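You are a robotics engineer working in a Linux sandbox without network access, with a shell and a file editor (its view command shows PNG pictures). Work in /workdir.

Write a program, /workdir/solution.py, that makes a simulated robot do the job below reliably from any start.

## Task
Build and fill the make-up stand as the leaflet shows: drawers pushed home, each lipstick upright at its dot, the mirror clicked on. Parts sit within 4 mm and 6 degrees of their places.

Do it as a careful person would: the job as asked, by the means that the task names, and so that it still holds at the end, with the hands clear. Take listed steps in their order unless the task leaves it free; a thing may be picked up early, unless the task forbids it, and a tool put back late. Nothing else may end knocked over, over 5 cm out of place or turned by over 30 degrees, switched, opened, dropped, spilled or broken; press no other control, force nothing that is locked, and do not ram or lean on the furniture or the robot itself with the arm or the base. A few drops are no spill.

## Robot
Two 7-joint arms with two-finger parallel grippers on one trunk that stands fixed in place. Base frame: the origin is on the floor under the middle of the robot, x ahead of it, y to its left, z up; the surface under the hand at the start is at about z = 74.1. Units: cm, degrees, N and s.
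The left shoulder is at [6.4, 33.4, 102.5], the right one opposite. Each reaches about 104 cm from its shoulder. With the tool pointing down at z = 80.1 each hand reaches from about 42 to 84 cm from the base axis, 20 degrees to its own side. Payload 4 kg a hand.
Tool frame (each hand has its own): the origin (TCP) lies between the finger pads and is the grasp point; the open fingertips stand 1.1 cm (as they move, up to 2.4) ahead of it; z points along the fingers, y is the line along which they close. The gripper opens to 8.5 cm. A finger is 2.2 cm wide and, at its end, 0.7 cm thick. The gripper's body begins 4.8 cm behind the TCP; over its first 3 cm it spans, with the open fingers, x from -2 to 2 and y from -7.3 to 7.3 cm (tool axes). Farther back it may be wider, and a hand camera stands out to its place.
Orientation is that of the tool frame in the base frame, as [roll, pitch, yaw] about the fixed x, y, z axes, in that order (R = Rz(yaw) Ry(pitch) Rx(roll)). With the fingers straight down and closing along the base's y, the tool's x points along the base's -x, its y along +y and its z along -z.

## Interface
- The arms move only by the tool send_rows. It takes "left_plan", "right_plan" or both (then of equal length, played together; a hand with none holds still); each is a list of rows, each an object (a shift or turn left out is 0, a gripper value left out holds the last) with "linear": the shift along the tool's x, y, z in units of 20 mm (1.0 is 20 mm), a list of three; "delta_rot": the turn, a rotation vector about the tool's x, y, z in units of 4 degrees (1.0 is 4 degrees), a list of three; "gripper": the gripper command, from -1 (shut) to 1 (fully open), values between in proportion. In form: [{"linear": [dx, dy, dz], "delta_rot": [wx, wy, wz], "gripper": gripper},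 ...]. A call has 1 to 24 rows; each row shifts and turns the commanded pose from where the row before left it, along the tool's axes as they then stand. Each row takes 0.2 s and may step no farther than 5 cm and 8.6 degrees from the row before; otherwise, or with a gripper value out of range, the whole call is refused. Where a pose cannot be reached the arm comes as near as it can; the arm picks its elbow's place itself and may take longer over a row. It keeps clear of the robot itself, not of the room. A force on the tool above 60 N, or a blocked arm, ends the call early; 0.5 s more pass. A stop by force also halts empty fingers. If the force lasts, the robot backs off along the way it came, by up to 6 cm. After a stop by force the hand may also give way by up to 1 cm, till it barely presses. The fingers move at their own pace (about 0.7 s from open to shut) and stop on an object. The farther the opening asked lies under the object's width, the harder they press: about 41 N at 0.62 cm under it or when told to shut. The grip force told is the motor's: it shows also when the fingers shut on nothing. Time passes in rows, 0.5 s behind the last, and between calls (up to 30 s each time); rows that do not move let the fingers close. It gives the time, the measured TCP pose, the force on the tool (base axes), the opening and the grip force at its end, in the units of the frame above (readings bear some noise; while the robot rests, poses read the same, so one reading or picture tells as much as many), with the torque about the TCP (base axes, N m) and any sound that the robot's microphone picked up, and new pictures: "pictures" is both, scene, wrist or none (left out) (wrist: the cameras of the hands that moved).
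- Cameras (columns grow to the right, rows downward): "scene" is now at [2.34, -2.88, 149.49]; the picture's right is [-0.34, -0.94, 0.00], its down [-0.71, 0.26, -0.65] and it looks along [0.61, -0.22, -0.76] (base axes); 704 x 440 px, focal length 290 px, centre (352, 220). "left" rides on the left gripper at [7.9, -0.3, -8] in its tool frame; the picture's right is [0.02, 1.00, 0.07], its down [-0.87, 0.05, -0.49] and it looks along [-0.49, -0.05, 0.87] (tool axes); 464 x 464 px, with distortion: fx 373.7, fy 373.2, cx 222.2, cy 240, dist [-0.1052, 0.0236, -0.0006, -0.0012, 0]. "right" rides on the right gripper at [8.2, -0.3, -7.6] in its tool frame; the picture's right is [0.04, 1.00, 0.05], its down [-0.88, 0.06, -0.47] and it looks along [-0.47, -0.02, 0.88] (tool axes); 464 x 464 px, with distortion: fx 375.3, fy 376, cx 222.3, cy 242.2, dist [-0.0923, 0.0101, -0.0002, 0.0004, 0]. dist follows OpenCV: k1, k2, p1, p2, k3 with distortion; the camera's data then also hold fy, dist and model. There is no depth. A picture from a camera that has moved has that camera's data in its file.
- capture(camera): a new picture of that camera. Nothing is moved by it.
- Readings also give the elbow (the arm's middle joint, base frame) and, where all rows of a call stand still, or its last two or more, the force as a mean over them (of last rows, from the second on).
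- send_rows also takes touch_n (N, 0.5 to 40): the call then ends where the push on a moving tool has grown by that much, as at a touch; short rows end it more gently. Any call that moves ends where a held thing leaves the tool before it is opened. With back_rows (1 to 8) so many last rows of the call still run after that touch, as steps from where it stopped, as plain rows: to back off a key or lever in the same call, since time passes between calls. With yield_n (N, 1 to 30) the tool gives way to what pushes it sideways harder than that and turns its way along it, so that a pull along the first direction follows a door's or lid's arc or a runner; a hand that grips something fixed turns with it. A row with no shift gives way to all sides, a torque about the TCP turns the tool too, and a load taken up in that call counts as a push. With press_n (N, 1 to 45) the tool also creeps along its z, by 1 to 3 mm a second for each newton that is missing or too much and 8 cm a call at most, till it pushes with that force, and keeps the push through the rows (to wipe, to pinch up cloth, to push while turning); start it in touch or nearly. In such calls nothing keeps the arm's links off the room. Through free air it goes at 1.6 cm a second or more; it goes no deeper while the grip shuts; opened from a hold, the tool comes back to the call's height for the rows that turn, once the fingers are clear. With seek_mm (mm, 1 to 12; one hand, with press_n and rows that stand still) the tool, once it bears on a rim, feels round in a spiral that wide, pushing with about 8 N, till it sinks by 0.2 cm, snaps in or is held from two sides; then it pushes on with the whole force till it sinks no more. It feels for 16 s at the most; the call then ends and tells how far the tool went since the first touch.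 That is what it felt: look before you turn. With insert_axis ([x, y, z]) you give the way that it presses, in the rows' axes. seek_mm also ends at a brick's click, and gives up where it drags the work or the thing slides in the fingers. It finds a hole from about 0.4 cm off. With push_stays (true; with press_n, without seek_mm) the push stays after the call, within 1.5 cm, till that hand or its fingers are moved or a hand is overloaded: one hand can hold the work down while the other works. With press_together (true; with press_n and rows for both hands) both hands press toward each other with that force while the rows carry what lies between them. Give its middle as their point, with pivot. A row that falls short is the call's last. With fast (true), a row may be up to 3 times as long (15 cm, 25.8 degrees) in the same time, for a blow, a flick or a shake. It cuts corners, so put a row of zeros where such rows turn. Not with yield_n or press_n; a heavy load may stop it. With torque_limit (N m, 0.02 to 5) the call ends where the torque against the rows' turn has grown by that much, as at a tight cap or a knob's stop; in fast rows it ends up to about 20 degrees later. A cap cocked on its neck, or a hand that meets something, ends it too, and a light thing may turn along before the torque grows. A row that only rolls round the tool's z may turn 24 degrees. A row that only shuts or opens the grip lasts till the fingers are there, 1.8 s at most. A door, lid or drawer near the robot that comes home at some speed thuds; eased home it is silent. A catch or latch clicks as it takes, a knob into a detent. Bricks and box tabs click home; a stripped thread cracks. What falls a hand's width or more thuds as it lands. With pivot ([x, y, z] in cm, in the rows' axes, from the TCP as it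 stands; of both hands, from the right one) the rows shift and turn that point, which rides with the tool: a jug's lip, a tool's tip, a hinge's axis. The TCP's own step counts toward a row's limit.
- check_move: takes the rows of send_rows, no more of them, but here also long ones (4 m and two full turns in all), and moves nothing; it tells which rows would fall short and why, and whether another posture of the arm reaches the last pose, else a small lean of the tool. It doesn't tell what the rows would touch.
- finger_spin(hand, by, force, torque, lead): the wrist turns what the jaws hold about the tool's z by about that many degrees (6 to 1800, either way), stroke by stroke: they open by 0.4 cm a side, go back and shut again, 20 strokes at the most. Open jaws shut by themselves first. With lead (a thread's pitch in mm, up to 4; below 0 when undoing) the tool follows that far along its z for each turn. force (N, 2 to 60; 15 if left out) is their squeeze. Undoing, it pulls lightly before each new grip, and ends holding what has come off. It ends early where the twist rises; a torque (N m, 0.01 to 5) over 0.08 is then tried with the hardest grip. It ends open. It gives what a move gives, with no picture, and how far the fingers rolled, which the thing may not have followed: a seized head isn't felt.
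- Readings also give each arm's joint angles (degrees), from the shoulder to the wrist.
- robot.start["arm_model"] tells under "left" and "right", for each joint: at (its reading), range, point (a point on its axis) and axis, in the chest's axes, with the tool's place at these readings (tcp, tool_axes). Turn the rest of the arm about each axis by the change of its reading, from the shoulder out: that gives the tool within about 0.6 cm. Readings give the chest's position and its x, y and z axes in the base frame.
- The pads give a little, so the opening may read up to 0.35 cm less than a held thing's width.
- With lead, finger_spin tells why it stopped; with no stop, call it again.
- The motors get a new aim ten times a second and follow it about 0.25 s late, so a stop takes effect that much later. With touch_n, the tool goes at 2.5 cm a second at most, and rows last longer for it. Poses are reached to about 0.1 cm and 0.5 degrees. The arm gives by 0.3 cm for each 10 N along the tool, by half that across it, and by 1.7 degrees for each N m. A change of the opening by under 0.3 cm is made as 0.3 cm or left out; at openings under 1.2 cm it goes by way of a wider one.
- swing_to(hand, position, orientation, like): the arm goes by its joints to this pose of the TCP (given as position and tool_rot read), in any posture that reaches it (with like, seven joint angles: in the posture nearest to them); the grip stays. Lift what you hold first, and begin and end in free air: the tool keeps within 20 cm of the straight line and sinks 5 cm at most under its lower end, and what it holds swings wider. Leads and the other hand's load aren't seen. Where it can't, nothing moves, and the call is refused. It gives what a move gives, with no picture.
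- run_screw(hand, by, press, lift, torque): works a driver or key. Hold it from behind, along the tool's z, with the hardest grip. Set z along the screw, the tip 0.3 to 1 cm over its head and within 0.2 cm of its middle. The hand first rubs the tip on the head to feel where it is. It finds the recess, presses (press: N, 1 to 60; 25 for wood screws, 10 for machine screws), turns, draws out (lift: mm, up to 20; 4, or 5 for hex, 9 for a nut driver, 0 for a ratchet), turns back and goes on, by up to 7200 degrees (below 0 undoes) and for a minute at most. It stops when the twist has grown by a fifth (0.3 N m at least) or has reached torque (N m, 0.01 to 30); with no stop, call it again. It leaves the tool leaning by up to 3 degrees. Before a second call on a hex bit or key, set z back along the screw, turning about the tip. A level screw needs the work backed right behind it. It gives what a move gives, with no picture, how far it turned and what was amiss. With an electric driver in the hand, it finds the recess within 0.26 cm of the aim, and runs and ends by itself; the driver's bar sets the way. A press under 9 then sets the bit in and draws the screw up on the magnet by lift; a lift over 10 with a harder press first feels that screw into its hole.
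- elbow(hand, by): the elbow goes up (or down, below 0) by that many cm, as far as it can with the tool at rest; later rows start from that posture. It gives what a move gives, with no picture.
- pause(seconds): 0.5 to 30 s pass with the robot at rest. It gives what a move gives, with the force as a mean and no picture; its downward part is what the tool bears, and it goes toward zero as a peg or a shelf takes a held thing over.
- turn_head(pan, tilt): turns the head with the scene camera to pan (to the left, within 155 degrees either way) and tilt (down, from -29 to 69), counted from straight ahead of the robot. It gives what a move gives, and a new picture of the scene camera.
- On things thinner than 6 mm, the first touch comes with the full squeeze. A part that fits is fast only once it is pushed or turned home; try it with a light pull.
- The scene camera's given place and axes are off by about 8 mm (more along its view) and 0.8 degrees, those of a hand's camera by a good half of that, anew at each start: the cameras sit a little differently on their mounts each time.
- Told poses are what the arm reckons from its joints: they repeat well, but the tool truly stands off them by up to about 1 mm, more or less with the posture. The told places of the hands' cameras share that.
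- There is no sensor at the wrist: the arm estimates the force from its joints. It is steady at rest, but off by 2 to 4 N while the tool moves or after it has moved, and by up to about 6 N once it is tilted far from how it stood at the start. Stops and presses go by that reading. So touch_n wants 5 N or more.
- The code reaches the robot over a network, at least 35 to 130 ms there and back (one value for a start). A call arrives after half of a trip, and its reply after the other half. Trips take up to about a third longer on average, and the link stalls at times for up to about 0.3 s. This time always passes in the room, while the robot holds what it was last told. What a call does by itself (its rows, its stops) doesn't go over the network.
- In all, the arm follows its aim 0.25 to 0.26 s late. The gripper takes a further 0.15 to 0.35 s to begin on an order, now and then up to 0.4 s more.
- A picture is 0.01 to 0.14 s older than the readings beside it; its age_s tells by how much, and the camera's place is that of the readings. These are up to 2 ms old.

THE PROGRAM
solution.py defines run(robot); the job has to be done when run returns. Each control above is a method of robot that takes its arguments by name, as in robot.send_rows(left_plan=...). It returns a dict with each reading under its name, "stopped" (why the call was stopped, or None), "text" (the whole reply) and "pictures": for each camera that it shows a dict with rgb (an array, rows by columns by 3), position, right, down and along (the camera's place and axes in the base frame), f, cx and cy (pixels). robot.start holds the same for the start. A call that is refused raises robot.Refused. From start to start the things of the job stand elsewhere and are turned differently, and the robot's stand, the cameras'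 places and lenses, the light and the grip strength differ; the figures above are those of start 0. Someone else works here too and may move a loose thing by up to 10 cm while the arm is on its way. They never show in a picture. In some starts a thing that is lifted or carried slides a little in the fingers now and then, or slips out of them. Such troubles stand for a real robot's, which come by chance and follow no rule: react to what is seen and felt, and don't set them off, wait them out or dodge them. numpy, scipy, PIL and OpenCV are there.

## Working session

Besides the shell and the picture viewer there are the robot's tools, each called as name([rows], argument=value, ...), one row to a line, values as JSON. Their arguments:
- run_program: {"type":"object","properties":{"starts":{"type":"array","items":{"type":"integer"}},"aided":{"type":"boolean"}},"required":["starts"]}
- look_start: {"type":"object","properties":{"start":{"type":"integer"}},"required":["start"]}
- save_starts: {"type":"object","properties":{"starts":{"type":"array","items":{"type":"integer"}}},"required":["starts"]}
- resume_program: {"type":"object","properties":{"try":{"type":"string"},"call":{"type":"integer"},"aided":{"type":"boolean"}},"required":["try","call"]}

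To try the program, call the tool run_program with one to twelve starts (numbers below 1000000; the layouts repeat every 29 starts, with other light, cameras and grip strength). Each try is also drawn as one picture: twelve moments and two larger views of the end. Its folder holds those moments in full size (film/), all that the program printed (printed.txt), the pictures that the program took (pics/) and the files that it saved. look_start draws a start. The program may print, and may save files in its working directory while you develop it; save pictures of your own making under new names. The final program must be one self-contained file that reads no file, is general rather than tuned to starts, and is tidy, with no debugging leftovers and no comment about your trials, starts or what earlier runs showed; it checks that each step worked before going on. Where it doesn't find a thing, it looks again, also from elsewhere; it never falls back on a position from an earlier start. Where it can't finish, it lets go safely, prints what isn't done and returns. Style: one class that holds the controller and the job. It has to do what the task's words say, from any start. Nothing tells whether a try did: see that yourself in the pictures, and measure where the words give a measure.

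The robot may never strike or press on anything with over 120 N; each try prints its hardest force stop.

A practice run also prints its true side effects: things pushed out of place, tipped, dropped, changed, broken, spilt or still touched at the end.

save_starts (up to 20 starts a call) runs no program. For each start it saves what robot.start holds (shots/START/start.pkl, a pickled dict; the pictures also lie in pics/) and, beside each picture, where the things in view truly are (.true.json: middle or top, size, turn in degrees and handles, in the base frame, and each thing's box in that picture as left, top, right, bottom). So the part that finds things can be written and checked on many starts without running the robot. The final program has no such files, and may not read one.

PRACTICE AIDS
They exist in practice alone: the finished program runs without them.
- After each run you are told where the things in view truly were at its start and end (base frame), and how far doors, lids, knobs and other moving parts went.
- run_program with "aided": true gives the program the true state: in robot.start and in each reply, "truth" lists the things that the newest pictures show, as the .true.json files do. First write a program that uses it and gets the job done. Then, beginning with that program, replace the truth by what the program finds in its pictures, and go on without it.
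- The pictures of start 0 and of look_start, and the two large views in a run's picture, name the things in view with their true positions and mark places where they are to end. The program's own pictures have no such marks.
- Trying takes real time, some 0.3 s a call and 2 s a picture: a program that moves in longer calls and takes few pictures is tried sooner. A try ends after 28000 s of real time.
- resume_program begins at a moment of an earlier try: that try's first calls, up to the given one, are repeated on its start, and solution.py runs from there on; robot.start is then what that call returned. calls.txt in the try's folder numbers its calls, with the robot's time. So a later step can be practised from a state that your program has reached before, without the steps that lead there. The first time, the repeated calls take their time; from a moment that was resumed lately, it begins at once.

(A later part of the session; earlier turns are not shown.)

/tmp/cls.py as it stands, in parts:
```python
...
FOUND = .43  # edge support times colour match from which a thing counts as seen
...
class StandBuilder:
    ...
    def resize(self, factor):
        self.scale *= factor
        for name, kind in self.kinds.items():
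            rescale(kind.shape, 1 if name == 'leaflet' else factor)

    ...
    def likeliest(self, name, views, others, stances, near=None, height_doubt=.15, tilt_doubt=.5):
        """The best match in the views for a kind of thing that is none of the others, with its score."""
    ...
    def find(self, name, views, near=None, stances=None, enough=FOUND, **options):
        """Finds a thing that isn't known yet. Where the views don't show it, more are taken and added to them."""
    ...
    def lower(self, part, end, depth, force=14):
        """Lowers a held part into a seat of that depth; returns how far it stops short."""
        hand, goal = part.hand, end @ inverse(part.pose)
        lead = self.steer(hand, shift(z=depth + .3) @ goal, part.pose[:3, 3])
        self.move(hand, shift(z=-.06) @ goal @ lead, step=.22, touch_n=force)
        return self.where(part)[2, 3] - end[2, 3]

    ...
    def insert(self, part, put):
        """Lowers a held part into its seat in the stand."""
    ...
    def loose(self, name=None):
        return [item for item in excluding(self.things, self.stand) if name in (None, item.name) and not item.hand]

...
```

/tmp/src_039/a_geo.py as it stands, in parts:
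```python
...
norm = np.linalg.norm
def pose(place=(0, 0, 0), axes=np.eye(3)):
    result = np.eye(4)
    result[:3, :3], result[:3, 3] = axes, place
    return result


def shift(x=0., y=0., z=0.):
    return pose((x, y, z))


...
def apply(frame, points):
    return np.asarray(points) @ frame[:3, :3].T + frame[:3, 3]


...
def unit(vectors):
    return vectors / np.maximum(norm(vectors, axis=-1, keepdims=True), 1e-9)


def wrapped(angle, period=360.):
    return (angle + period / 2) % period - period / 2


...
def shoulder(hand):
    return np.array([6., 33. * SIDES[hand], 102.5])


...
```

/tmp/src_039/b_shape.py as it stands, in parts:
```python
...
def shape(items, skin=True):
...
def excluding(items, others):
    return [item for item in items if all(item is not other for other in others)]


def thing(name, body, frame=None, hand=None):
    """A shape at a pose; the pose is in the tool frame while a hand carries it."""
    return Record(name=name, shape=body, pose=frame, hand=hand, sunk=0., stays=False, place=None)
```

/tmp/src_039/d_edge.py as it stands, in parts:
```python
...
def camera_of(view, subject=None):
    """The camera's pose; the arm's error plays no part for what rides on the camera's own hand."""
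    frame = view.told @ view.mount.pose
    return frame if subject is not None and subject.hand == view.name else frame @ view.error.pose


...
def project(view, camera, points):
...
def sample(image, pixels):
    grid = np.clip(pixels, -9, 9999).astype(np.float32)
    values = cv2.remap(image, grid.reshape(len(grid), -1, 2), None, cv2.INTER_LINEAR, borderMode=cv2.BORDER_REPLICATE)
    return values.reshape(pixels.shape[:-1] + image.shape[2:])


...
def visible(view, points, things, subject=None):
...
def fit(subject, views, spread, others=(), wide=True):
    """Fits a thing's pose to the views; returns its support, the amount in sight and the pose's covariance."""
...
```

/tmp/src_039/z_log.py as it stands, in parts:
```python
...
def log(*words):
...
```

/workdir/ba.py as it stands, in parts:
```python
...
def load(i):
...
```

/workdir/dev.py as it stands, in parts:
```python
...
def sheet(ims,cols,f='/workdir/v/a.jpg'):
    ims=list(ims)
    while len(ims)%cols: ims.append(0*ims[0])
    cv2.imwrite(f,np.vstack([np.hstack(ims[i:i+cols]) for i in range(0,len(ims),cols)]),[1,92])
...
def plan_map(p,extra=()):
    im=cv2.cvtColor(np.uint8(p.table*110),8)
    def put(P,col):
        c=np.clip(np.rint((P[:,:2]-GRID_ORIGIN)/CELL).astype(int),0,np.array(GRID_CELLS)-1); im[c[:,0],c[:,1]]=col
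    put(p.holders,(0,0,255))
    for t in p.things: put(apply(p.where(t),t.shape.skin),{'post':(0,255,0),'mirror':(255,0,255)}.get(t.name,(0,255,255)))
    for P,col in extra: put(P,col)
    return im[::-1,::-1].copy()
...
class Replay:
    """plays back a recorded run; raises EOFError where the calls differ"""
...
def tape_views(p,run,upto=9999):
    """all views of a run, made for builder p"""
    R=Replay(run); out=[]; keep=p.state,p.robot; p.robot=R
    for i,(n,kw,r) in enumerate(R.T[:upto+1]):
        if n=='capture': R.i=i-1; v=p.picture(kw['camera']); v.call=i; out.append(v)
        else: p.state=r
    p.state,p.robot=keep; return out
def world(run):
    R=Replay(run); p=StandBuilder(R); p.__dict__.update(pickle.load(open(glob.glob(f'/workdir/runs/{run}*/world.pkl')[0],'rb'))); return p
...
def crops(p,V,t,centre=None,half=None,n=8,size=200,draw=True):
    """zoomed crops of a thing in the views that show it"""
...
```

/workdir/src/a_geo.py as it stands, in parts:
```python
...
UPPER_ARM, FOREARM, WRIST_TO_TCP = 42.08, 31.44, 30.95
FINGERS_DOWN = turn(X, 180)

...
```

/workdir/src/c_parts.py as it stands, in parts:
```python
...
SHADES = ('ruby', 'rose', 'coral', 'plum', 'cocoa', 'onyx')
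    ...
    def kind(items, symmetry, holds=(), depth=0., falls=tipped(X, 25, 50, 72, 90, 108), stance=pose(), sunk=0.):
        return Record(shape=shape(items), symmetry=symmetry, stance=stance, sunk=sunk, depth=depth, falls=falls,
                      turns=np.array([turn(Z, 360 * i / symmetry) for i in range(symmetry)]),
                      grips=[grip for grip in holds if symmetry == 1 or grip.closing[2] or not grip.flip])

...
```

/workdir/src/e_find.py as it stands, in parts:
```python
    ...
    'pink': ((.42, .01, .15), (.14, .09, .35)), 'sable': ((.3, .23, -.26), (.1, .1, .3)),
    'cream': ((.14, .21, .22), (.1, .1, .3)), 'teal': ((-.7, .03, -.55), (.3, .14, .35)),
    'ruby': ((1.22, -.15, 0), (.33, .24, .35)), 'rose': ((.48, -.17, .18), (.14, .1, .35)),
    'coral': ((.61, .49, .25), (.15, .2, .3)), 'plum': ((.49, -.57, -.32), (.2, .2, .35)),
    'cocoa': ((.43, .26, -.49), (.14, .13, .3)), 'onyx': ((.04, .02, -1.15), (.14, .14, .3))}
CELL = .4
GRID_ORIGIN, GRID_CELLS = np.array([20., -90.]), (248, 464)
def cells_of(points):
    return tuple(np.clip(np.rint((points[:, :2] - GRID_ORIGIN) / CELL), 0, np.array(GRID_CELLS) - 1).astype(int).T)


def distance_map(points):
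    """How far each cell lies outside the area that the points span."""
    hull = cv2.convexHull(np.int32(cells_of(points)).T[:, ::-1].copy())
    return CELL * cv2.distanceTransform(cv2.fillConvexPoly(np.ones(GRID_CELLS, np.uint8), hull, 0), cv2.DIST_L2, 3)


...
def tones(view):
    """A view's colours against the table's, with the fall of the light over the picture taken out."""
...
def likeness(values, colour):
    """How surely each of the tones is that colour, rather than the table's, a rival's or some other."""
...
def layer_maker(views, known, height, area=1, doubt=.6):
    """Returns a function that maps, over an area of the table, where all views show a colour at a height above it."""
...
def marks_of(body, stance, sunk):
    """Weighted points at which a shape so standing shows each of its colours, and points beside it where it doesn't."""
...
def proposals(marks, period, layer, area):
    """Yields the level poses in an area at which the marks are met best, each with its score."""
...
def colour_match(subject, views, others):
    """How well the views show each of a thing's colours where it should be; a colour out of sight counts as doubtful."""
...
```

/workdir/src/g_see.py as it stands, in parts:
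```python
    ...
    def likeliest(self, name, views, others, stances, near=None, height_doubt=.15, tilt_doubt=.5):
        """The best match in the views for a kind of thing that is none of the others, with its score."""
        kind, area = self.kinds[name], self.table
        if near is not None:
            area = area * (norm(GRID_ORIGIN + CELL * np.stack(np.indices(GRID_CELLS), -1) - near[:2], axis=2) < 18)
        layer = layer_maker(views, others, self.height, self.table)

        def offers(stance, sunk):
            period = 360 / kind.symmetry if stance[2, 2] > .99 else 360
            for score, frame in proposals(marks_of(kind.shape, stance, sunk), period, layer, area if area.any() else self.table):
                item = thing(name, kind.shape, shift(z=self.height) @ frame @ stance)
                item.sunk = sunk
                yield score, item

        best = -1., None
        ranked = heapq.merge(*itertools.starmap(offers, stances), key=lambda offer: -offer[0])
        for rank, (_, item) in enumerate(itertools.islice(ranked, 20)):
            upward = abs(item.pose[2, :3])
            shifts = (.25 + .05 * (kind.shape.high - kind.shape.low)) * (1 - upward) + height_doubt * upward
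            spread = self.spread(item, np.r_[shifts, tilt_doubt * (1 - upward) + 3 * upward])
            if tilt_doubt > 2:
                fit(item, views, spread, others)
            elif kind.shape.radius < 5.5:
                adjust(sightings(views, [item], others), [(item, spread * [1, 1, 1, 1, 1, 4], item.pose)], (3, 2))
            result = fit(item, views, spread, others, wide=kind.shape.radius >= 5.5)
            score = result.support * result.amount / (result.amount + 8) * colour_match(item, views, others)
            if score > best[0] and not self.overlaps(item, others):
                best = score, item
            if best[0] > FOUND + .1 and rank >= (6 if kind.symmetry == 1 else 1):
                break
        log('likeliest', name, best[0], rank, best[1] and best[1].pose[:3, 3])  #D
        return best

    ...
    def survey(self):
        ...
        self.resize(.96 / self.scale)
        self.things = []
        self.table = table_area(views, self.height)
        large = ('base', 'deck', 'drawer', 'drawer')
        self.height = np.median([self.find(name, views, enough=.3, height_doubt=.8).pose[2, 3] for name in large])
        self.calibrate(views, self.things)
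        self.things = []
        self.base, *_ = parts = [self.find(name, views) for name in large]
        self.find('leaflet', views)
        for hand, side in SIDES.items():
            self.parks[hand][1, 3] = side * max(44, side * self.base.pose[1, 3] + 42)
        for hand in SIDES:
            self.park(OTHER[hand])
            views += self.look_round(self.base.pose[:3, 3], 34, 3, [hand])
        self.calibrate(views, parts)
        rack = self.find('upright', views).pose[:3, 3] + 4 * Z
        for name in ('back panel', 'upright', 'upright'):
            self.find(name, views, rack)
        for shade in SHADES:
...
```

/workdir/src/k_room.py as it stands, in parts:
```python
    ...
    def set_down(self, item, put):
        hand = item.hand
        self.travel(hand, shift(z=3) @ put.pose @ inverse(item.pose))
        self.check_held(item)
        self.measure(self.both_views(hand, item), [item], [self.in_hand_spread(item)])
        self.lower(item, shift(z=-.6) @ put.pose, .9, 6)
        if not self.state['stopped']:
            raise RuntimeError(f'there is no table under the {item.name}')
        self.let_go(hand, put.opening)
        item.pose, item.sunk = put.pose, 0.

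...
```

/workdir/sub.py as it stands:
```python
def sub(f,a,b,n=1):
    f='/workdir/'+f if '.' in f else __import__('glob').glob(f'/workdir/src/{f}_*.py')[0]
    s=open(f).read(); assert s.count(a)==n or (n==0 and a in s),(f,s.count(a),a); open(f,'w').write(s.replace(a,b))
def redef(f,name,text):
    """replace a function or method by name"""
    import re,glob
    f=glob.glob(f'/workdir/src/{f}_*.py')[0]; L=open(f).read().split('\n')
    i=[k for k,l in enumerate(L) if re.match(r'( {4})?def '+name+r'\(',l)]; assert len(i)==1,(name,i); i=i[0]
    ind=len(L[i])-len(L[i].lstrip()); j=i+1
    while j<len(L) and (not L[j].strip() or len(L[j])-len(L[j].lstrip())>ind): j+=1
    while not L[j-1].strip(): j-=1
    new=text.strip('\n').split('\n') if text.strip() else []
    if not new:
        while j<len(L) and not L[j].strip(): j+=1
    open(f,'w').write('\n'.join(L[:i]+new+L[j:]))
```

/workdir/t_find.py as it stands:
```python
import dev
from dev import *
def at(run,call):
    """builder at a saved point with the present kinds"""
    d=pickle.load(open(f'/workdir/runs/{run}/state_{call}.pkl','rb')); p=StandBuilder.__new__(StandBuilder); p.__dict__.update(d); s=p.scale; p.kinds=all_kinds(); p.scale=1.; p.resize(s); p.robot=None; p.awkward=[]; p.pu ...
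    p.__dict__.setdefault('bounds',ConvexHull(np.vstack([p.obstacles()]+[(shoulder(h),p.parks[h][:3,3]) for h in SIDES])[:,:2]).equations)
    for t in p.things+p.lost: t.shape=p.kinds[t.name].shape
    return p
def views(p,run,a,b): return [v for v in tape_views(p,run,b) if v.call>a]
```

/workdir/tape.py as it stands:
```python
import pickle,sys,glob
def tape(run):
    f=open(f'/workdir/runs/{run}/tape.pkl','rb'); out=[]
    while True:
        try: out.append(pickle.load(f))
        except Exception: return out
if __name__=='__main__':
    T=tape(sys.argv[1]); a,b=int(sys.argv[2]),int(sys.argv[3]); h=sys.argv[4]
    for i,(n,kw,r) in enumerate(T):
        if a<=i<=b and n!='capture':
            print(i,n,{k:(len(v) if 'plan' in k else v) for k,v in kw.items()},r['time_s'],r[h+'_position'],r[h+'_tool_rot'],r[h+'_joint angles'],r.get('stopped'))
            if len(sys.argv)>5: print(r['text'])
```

View /workdir/v/a.jpg

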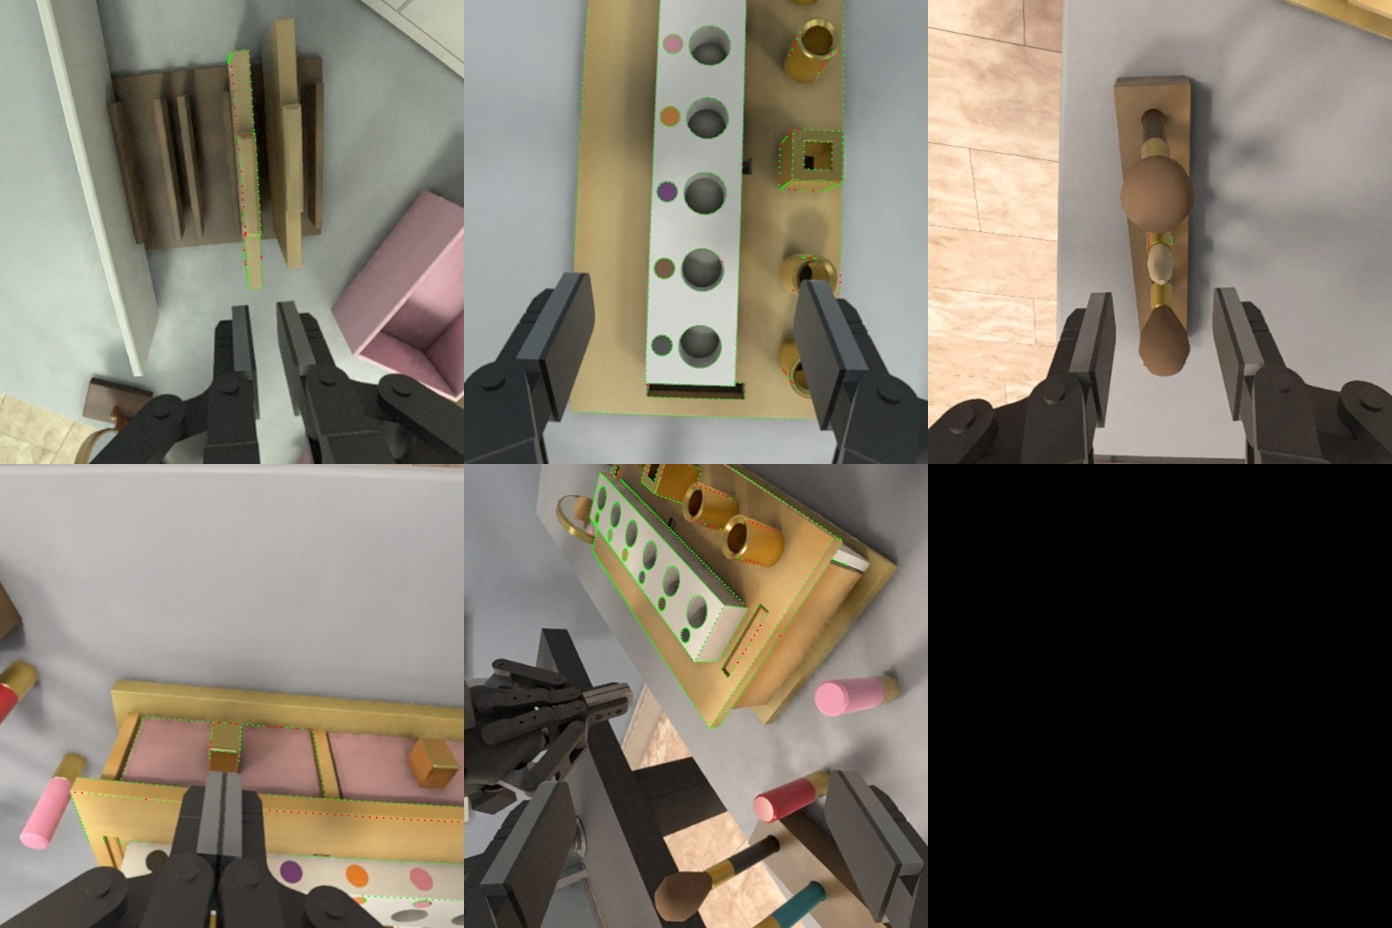

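```bash
cd /workdir && python - <<'E'
from sub import *
sub('k',"""        self.lower(item, shift(z=-.6) @ put.pose, .9, 6)
        if not self.state['stopped']:
""","""        if self.lower(item, shift(z=-.6) @ put.pose, .9, 6) < .3 and not self.state['stopped']:
""")
E
grep "likeliest mirror" runs/039_start60/log.txt | cut -c1-80 | head -24| awk '{printf "%s %s %s %s | ", $1,$5,$6,$7}'; echo; grep "likeliest ruby" runs/039_start51/log.txt | head -8 | awk '{printf "%s %s %s %s | ", $1,$6,$7,$8}'; echo; ls runs/039_start51/state_* runs/039_start60/state_* | sort -V | head -9; for n in base deck drawer leaflet upright back ruby rose coral plum cocoa onyx powder shadow mirror post; do echo -n "$n: "; for r in runs/03[5-9]*; do awk '/CHOSEN|MISHAP/{exit} /calibrated/{c=1} c' $r/log.txt | grep "likeliest $n" | grep -o ' -\?[01]\.[0-9][0-9] [0-9]* \[' | awk '{print $1}' | sort -n | tail -1; done | sort -n | awk '{a[NR]=$1} END{print a[1],a[2],a[3],a[4],a[5],"median",a[int(NR/2)],"n",NR}'; done
```

```text
48 0.31 19 [107.95 | 54 0.38 19 [113.84 | 56 0.37 19 [111.44 | 77 0.37 19 [111.44 | 82 0.31 19 [108.77 | 106 0.32 19 [111.57 | 159 0.31 19 [107.41 | 167 0.30 19 [108.02 | 172 0.30 19 [109.12 | 193 0.32 19 [108.8 | 201 0.29 19 [108.89 | 225 0.30 19 [108.94 | 278 0.32 19 [108.06 | 284 0.39 19 [113.81 | 286 0.38 19 [107.48 | 307 0.35 19 [111.55 | 312 0.31 19 [108.9 | 336 0.31 19 [108.77 | 389 0.49 19 [37.78 | 
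47 0.33 19 [52.25 | 54 0.35 19 [52.26 | 59 0.36 19 [52.27 | 81 0.36 19 [52.26 | 89 0.36 19 [52.26 | 112 0.36 19 [52.26 | 166 0.32 19 [52.25 | 173 0.34 19 [52.27 | 
runs/039_start51/state_120.pkl
runs/039_start51/state_238.pkl
runs/039_start51/state_365.pkl
runs/039_start51/state_484.pkl
runs/039_start60/state_112.pkl
runs/039_start60/state_231.pkl
runs/039_start60/state_341.pkl
runs/039_start60/state_389.pkl
runs/039_start60/state_416.pkl
base: 0.79 0.81 0.81 0.81 0.82 median 0.83 n 24
deck: 0.49 0.51 0.57 0.57 0.58 median 0.66 n 24
drawer: 0.69 0.69 0.70 0.71 0.76 median 0.79 n 24
leaflet: 0.48 0.48 0.53 0.53 0.54 median 0.63 n 24
upright: 0.71 0.71 0.73 0.75 0.76 median 0.81 n 24
back: 0.46 0.48 0.50 0.53 0.57 median 0.62 n 24
ruby: 0.36 0.51 0.52 0.54 0.54 median 0.59 n 24
rose: 0.50 0.51 0.54 0.55 0.56 median 0.59 n 23
coral: 0.47 0.53 0.54 0.57 0.58 median 0.65 n 23
plum: 0.48 0.55 0.56 0.57 0.58 median 0.60 n 23
cocoa: 0.49 0.51 0.53 0.53 0.54 median 0.59 n 23
onyx: 0.55 0.61 0.62 0.63 0.64 median 0.69 n 23
powder: 0.50 0.52 0.53 0.53 0.54 median 0.57 n 23
shadow: 0.54 0.55 0.55 0.56 0.56 median 0.61 n 23
mirror: 0.38 0.46 0.50 0.51 0.53 median 0.56 n 22
post: 0.34 0.39 0.40 0.43 0.43 median 0.52 n 22
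```

```bash
cd /workdir && cat > /tmp/t1.py <<'E'
import sys; sys.path.insert(0,'/workdir')
from t_find import *
def tone_of(t,V,things):
    out={}
    for v in V:
        F,C=t.pose,camera_of(v); P=apply(F,t.shape.skin); s=((t.shape.normals@F[:3,:3].T*unit(C[:3,3]-P)).sum(1)>.3)&visible(v,P,[t]+excluding(things,[t]))
        for c in set(t.shape.colours[s])-{''}: out.setdefault((c,v.name),[]).extend(sample(tones(v),project(v,C,P[s&(t.shape.colours==c)])))
    for k,x in out.items(): log('  ',*k,len(x),np.percentile(x,[20,50,80],axis=0).T,likeness(np.array(x),k[0]).mean())
p=at('039_start60',112); V=views(p,'039_start60',0,48); t=at('039_start60',389).loose('mirror')[0]; t.shape=p.kinds['mirror'].shape
r=fit(t,V,np.array([.3,.3,.15,.5,.5,3]),p.things,wide=False); log(r.support,r.amount,colour_match(t,V,p.things),t.pose,p.table[cells_of(t.pose[None,:3,3])]); tone_of(t,V,p.things)
ims=crops(p,V,t,n=4,size=240); m=plan_map(p,[(apply(t.pose,t.shape.skin),(255,0,255))])
p=at('039_start51',120); V=views(p,'039_start51',0,59); t=thing('ruby lipstick',p.kinds['ruby lipstick'].shape,shift(52.25,-41.9,p.height))
r=fit(t,V,np.array([.3,.3,.15,.5,.5,0]),p.things); log(r.support,r.amount,colour_match(t,V,p.things),t.pose); tone_of(t,V,p.things); log([np.exp(m.table) for m in p.mounts.values()])
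ims+=crops(p,V,t,n=4,size=240,draw=False)
sheet(ims,4); a=cv2.imread('/workdir/v/a.jpg'); cv2.imwrite('/workdir/v/a.jpg',np.vstack([a,np.hstack([cv2.resize(m,(600,320)),cv2.resize(V[7].rgb[:,:,::-1],(360,320))])]))
E
python /tmp/t1.py
```

```text
48 1s 0.68 163.92 0.79 [37.78 52.01 74.83 -0.2 0.1 65.5] [1]
48 1s    brass left 97 [0.13 0.2 0.28 0.2 0.32 0.37 -0.68 -0.3 -0.07] 0.81
48 1s    brass right 66 [0.08 0.19 0.24 0.13 0.35 0.43 -0.62 -0.32 -0.19] 0.78
59 2s 0.77 499.48 0.47 [52.27 -42 73.51 -0.2 -0.2 0]
59 2s    brass right 126 [0.09 0.11 0.13 0.29 0.41 0.51 -0.39 -0.29 -0.1] 0.84
59 2s    ruby right 244 [0.55 0.78 1.02 0.22 0.31 0.44 -0.28 -0.09 0.28] 0.27
59 2s    brass left 24 [0.36 0.48 0.51 0.46 0.7 0.75 0.06 0.1 0.21] 0.90
59 2s    ruby left 22 [0.43 0.64 0.98 0.36 0.46 0.61 -0.16 0.05 0.42] 0.17
59 2s [array([98.29, 98.47, 91.04], dtype=float32), array([130.44, 127.83, 122.78], dtype=float32)]
```

View /workdir/v/a.jpg

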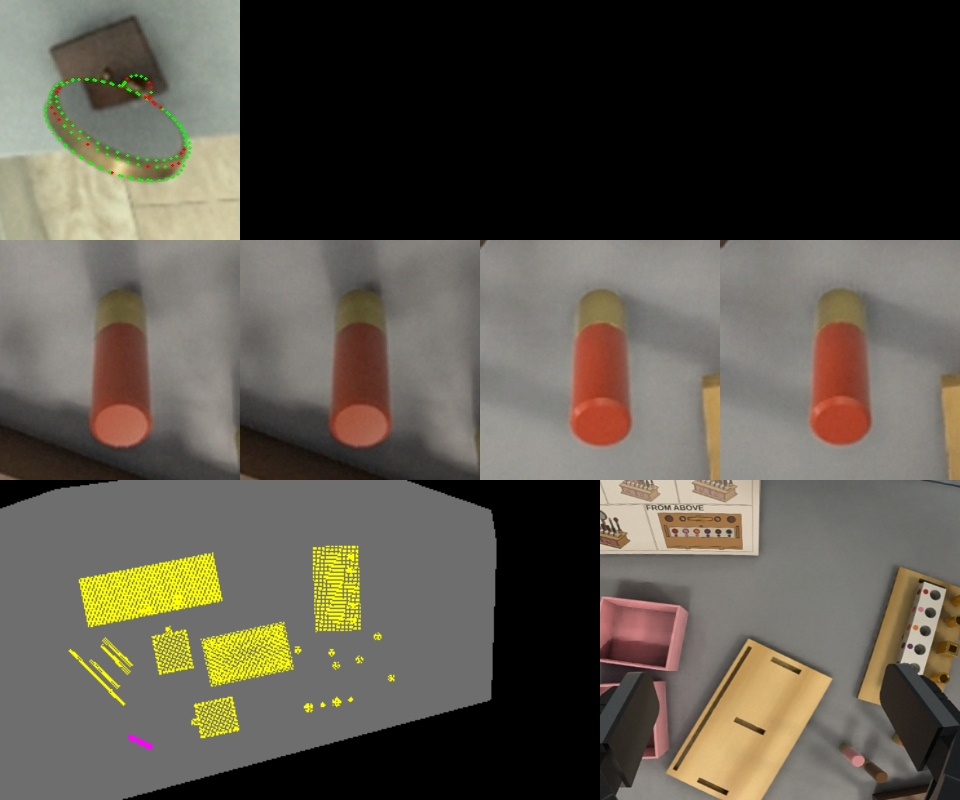

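```bash
cd /workdir && cat > hue.py <<'E'
import sys,os; sys.path.insert(0,'/workdir'); os.environ['OMP_NUM_THREADS']=os.environ['OPENBLAS_NUM_THREADS']='1'
from dev import *
def one(run):
    try:
        d=pickle.load(open(f'/workdir/runs/{run}/world.pkl','rb')); p=StandBuilder(Replay(run)); p.__dict__.update(d); V=tape_views(p,run,45); out={}
    except Exception as e: return run,None
    for t in p.things:
      for v in V:
        F,C=t.pose,camera_of(v); P=apply(F,t.shape.skin); s=((t.shape.normals@F[:3,:3].T*unit(C[:3,3]-P)).sum(1)>.3)&(t.shape.skin[:,2]>=t.sunk)
        if 'lipstick' not in t.name and 'brush' not in t.name: break
        s&=visible(v,P,[t]+excluding(p.things,[t]))
        for c in set(t.shape.colours[s])-{'','brass'}: out.setdefault(c,[]).extend(sample(tones(v),project(v,C,P[s&(t.shape.colours==c)])))
    return run,{k:np.median(x,0) for k,x in out.items()}
if __name__=='__main__':
    import multiprocessing as mp
    runs={r.split('start')[1].split('/')[0]:r.split('/')[-2] for r in sorted(glob.glob('/workdir/runs/0[3-9]*/world.pkl'))}
    with mp.Pool(2) as P: R=dict(x for x in P.map(one,runs.values()) if x[1])
    pickle.dump(R,open('/tmp/hue.pkl','wb')); print(len(R))
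    import colorsys
    for c in list(SHADES)+['teal','cream','sable','ebony']:
        T=np.array([r[c] for r in R.values()]); H=np.array([colorsys.rgb_to_hsv(*np.exp([t[0]+t[1],t[1],0])) for t in T]); h=wrapped(H[:,0]*360)
        if c=='teal': h%=360
        log(c,'rg',np.percentile(T[:,0],[0,50,100]),'gb',np.percentile(T[:,1],[0,50,100]),'lev',np.percentile(T[:,2],[0,50,100]),'hue',np.percentile(h,[0,10,50,90,100]).round(),'sat',np.percentile(H[:,1],[0,50,100]))
    Hs=np.array([[wrapped(colorsys.rgb_to_hsv(*np.exp([r[c][0]+r[c][1],r[c][1],0]))[0]*360) for c in SHADES[:5]] for r in R.values()]); print(np.corrcoef(Hs.T))
E
python hue.py
```

```text
36
0 20s ruby rg [0.82 1.06 1.41] gb [-0.4 -0.08 0.27] lev [-0.35 -0.06 0.34] hue [-10 -9 -3 5 8] sat [0.58 0.68 0.76]
0 20s rose rg [0.4 0.45 0.57] gb [-0.25 -0.15 -0.07] lev [-0.22 0.17 0.48] hue [-27 -24 -18 -12 -8] sat [0.33 0.36 0.43]
0 20s coral rg [0.49 0.58 0.77] gb [0.17 0.43 0.82] lev [-0.11 0.26 0.57] hue [12 15 19 23 25] sat [0.49 0.64 0.76]
0 20s plum rg [0.26 0.46 0.68] gb [-0.78 -0.52 -0.32] lev [-0.84 -0.38 -0.1] hue [-82 -79 -71 -64 -57] sat [0.28 0.41 0.54]
0 20s cocoa rg [0.21 0.37 0.52] gb [0.1 0.23 0.46] lev [-0.83 -0.43 -0.22] hue [11 14 19 24 25] sat [0.31 0.46 0.61]
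0 20s onyx rg [-0.02 0.03 0.09] gb [-0.02 0.02 0.07] lev [-1.45 -1.09 -0.87] hue [-155 -3 20 30 87] sat [0.01 0.04 0.14]
0 20s teal rg [-0.87 -0.59 0.23] gb [-0.09 0.01 0.23] lev [-0.93 -0.63 -0.15] hue [26 164 179 186 191] sat [0.34 0.45 0.58]
0 20s cream rg [0.09 0.14 0.19] gb [0.08 0.21 0.28] lev [-0.48 0.05 0.56] hue [25 29 34 39 42] sat [0.16 0.29 0.35]
0 20s sable rg [0.21 0.3 0.37] gb [0.13 0.22 0.36] lev [-0.74 -0.36 -0.04] hue [14 17 23 28 32] sat [0.34 0.4 0.48]Traceback (most recent call last):
  File "/workdir/hue.py", line 21, in <module>
    T=np.array([r[c] for r in R.values()]); H=np.array([colorsys.rgb_to_hsv(*np.exp([t[0]+t[1],t[1],0])) for t in T]); h=wrapped(H[:,0]*360)
                ~^^^
KeyError: 'ebony'
```

```bash
cd /workdir && python - <<'E'
from dev import *
import colorsys
R=pickle.load(open('/tmp/hue.pkl','rb'))
print([(k,r['teal']) for k,r in R.items() if r['teal'][0]>-.35],[k for k,r in R.items() if 'ebony' not in r])
Hs=np.array([[wrapped(colorsys.rgb_to_hsv(*np.exp([r[c][0]+r[c][1],r[c][1],0]))[0]*360) for c in SHADES[:5]] for r in R.values()]); print(np.corrcoef(Hs.T))
D=np.array([r['ruby']-r['coral'] for r in R.values()]); print(D.min(0),D.max(0))
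D=np.array([r['cocoa']-r['coral'] for r in R.values()]); print(D.min(0),D.max(0))
E
grep -h DOTS runs/03[2-9]*/log.txt | sed 's/.*DOTS //' | awk -F'] ' '{print $1}' | sort | uniq -c;  grep -h DOTS runs/03[2-9]*/log.txt | sed 's/.*onyx.\] //' | tr -d '[]' | awk '{print $1,$7,$3,$9}' | sort -n | tail -5
```

```text
[('038_start28', array([ 0.23,  0.23, -0.15], dtype=float32))] ['030_start13', '030_start2', '030_start26', '030_start8']
[[1.   0.91 0.91 0.44 0.91]
 [0.91 1.   0.79 0.29 0.87]
 [0.91 0.79 1.   0.53 0.89]
 [0.44 0.29 0.53 1.   0.49]
 [0.91 0.87 0.89 0.49 1.  ]]
[ 0.21 -0.83 -0.82] [ 0.77 -0.27  0.06]
[-0.42 -0.4  -1.1 ] [-0.07  0.05 -0.12]
     29 ['ruby', 'rose', 'cora', 'plum', 'coco', 'onyx'
3.7 9.64 2.5 5.75
4.28 6.95 3.33 9.11
4.46 5.64 3.68 9.35
4.86 7.52 4.81 9.96
6.45 6.9 5.28 10.65
```

```bash
cd /workdir && cat > /tmp/e6.py <<'E'
from sub import *
sub('e',"'teal': ((-.7, .03, -.55)","'teal': ((-.62, .02, -.6)")
sub('e',"'ruby': ((1.22, -.15, 0), (.33, .24, .35))","'ruby': ((1.05, -.04, -.05), (.33, .33, .35))")
sub('e',"'coral': ((.61, .49, .25), (.15, .2, .3))","'coral': ((.59, .46, .27), (.15, .24, .3))")
sub('e',"'cocoa': ((.43, .26, -.49)","'cocoa': ((.39, .25, -.47)")
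sub('e','''def distance_map(points):''','''def distance_map(points):''')
sub('g',"""            area = area * (norm(GRID_ORIGIN + CELL * np.stack(np.indices(GRID_CELLS), -1) - near[:2], axis=2) < 18)
""","""            area = area * within(18, near)
""")
sub('e','''def distance_map(points):''','''def within(radius, place):
    return norm(GRID_ORIGIN + CELL * np.stack(np.indices(GRID_CELLS), -1) - place[:2], axis=2) < radius


def distance_map(points):''')
sub('g',"""        self.find('leaflet', views)
""","""        self.find('leaflet', views)
        self.table &= within(REACH, shoulder('left')) | within(REACH, shoulder('right'))
""")
sub('a',"FINGERS_DOWN = ","REACH = 95.  # over the table, from under a shoulder\nFINGERS_DOWN = ")
E
PYTHONPATH=. python /tmp/e6.py; cat > /tmp/t1.py <<'E'
import sys; sys.path.insert(0,'/workdir')
from t_find import *
p=at('039_start60',112); V=views(p,'039_start60',0,48); p.table&=within(REACH, shoulder('left')) | within(REACH, shoulder('right')); k=p.kinds['mirror']
p.likeliest('mirror',V,p.things,[(k.stance,0)])
L=layer_maker(V,p.things,p.height,p.table)
for s,f in itertools.islice(proposals(marks_of(k.shape,k.stance,0),180,L,p.table),8): log(s,f)
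sheet([v.rgb[::2,::2,::-1] for v in V if v.name=='left'][:8],4)
p=at('039_start51',120); V=views(p,'039_start51',0,47)
for s in SHADES: k=p.kinds[s+' lipstick']; p.things.append(p.likeliest(s+' lipstick',V,p.things,[(k.stance,0)])[1])
E
python /tmp/t1.py
```

```text
48 3s likeliest mirror 0.51 19 [37.79 51.96 74.88]
48 4s 0.27 [94 -57.2 0 0 0 173.1]
48 4s 0.25 [64 -56 0 0 0 0]
48 4s 0.23 [83.6 -57.2 0 0 0 0]
48 4s 0.22 [86 -56.8 0 0 0 0]
48 4s 0.22 [92 -57.2 0 0 0 173.1]
48 4s 0.21 [88 -56.8 0 0 0 0]
48 4s 0.21 [66 -55.6 0 0 0 0]
48 4s 0.21 [96 -57.6 0 0 0 173.1]
47 6s likeliest ruby lipstick 0.51 19 [52.26 -42 73.51]
47 8s likeliest rose lipstick 0.47 19 [52.9 -24.58 73.56]
47 9s likeliest coral lipstick 0.64 1 [54.02 -33.56 73.49]
47 10s likeliest plum lipstick 0.52 19 [49.92 -50.11 73.55]
47 11s likeliest cocoa lipstick 0.57 1 [49.94 -27.93 73.55]
47 12s likeliest onyx lipstick 0.65 1 [70.95 -53.74 73.54]
```

View /workdir/v/a.jpg

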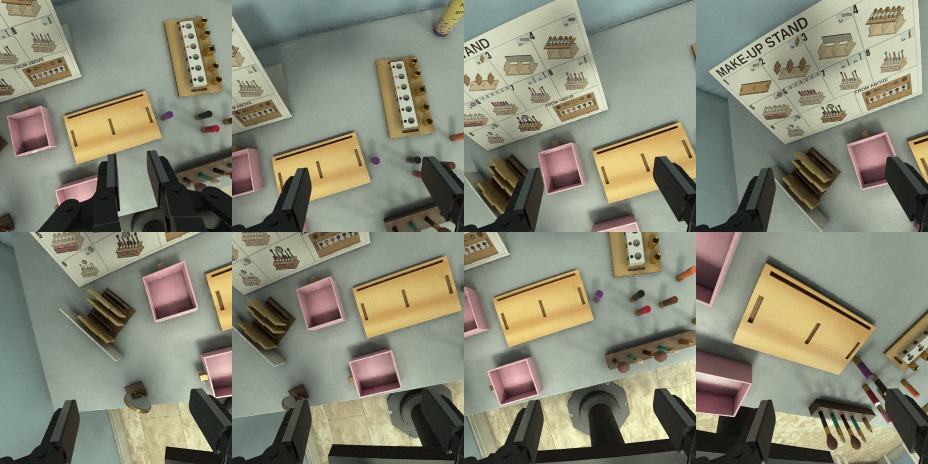

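```bash
cd /workdir && python - <<'E'
from sub import *
sub('g',"itertools.islice(ranked, 20)","itertools.islice(ranked, 60)")
sub('g',"if best[0] > FOUND + .1 and rank >= (6 if kind.symmetry == 1 else 1):","if best[0] > FOUND + .1 * (rank < 19) and rank >= (6 if kind.symmetry == 1 else 1):")
E
python build.py; python dry.py 21 5
```

```text
2346 lines
21: 19/19 grasps 21 drags 1 rows 2975 59s deck54H faults [7.7]  
5: 19/19 grasps 20 drags 1 rows 2680 49s deck27 faults [5.3]  
```

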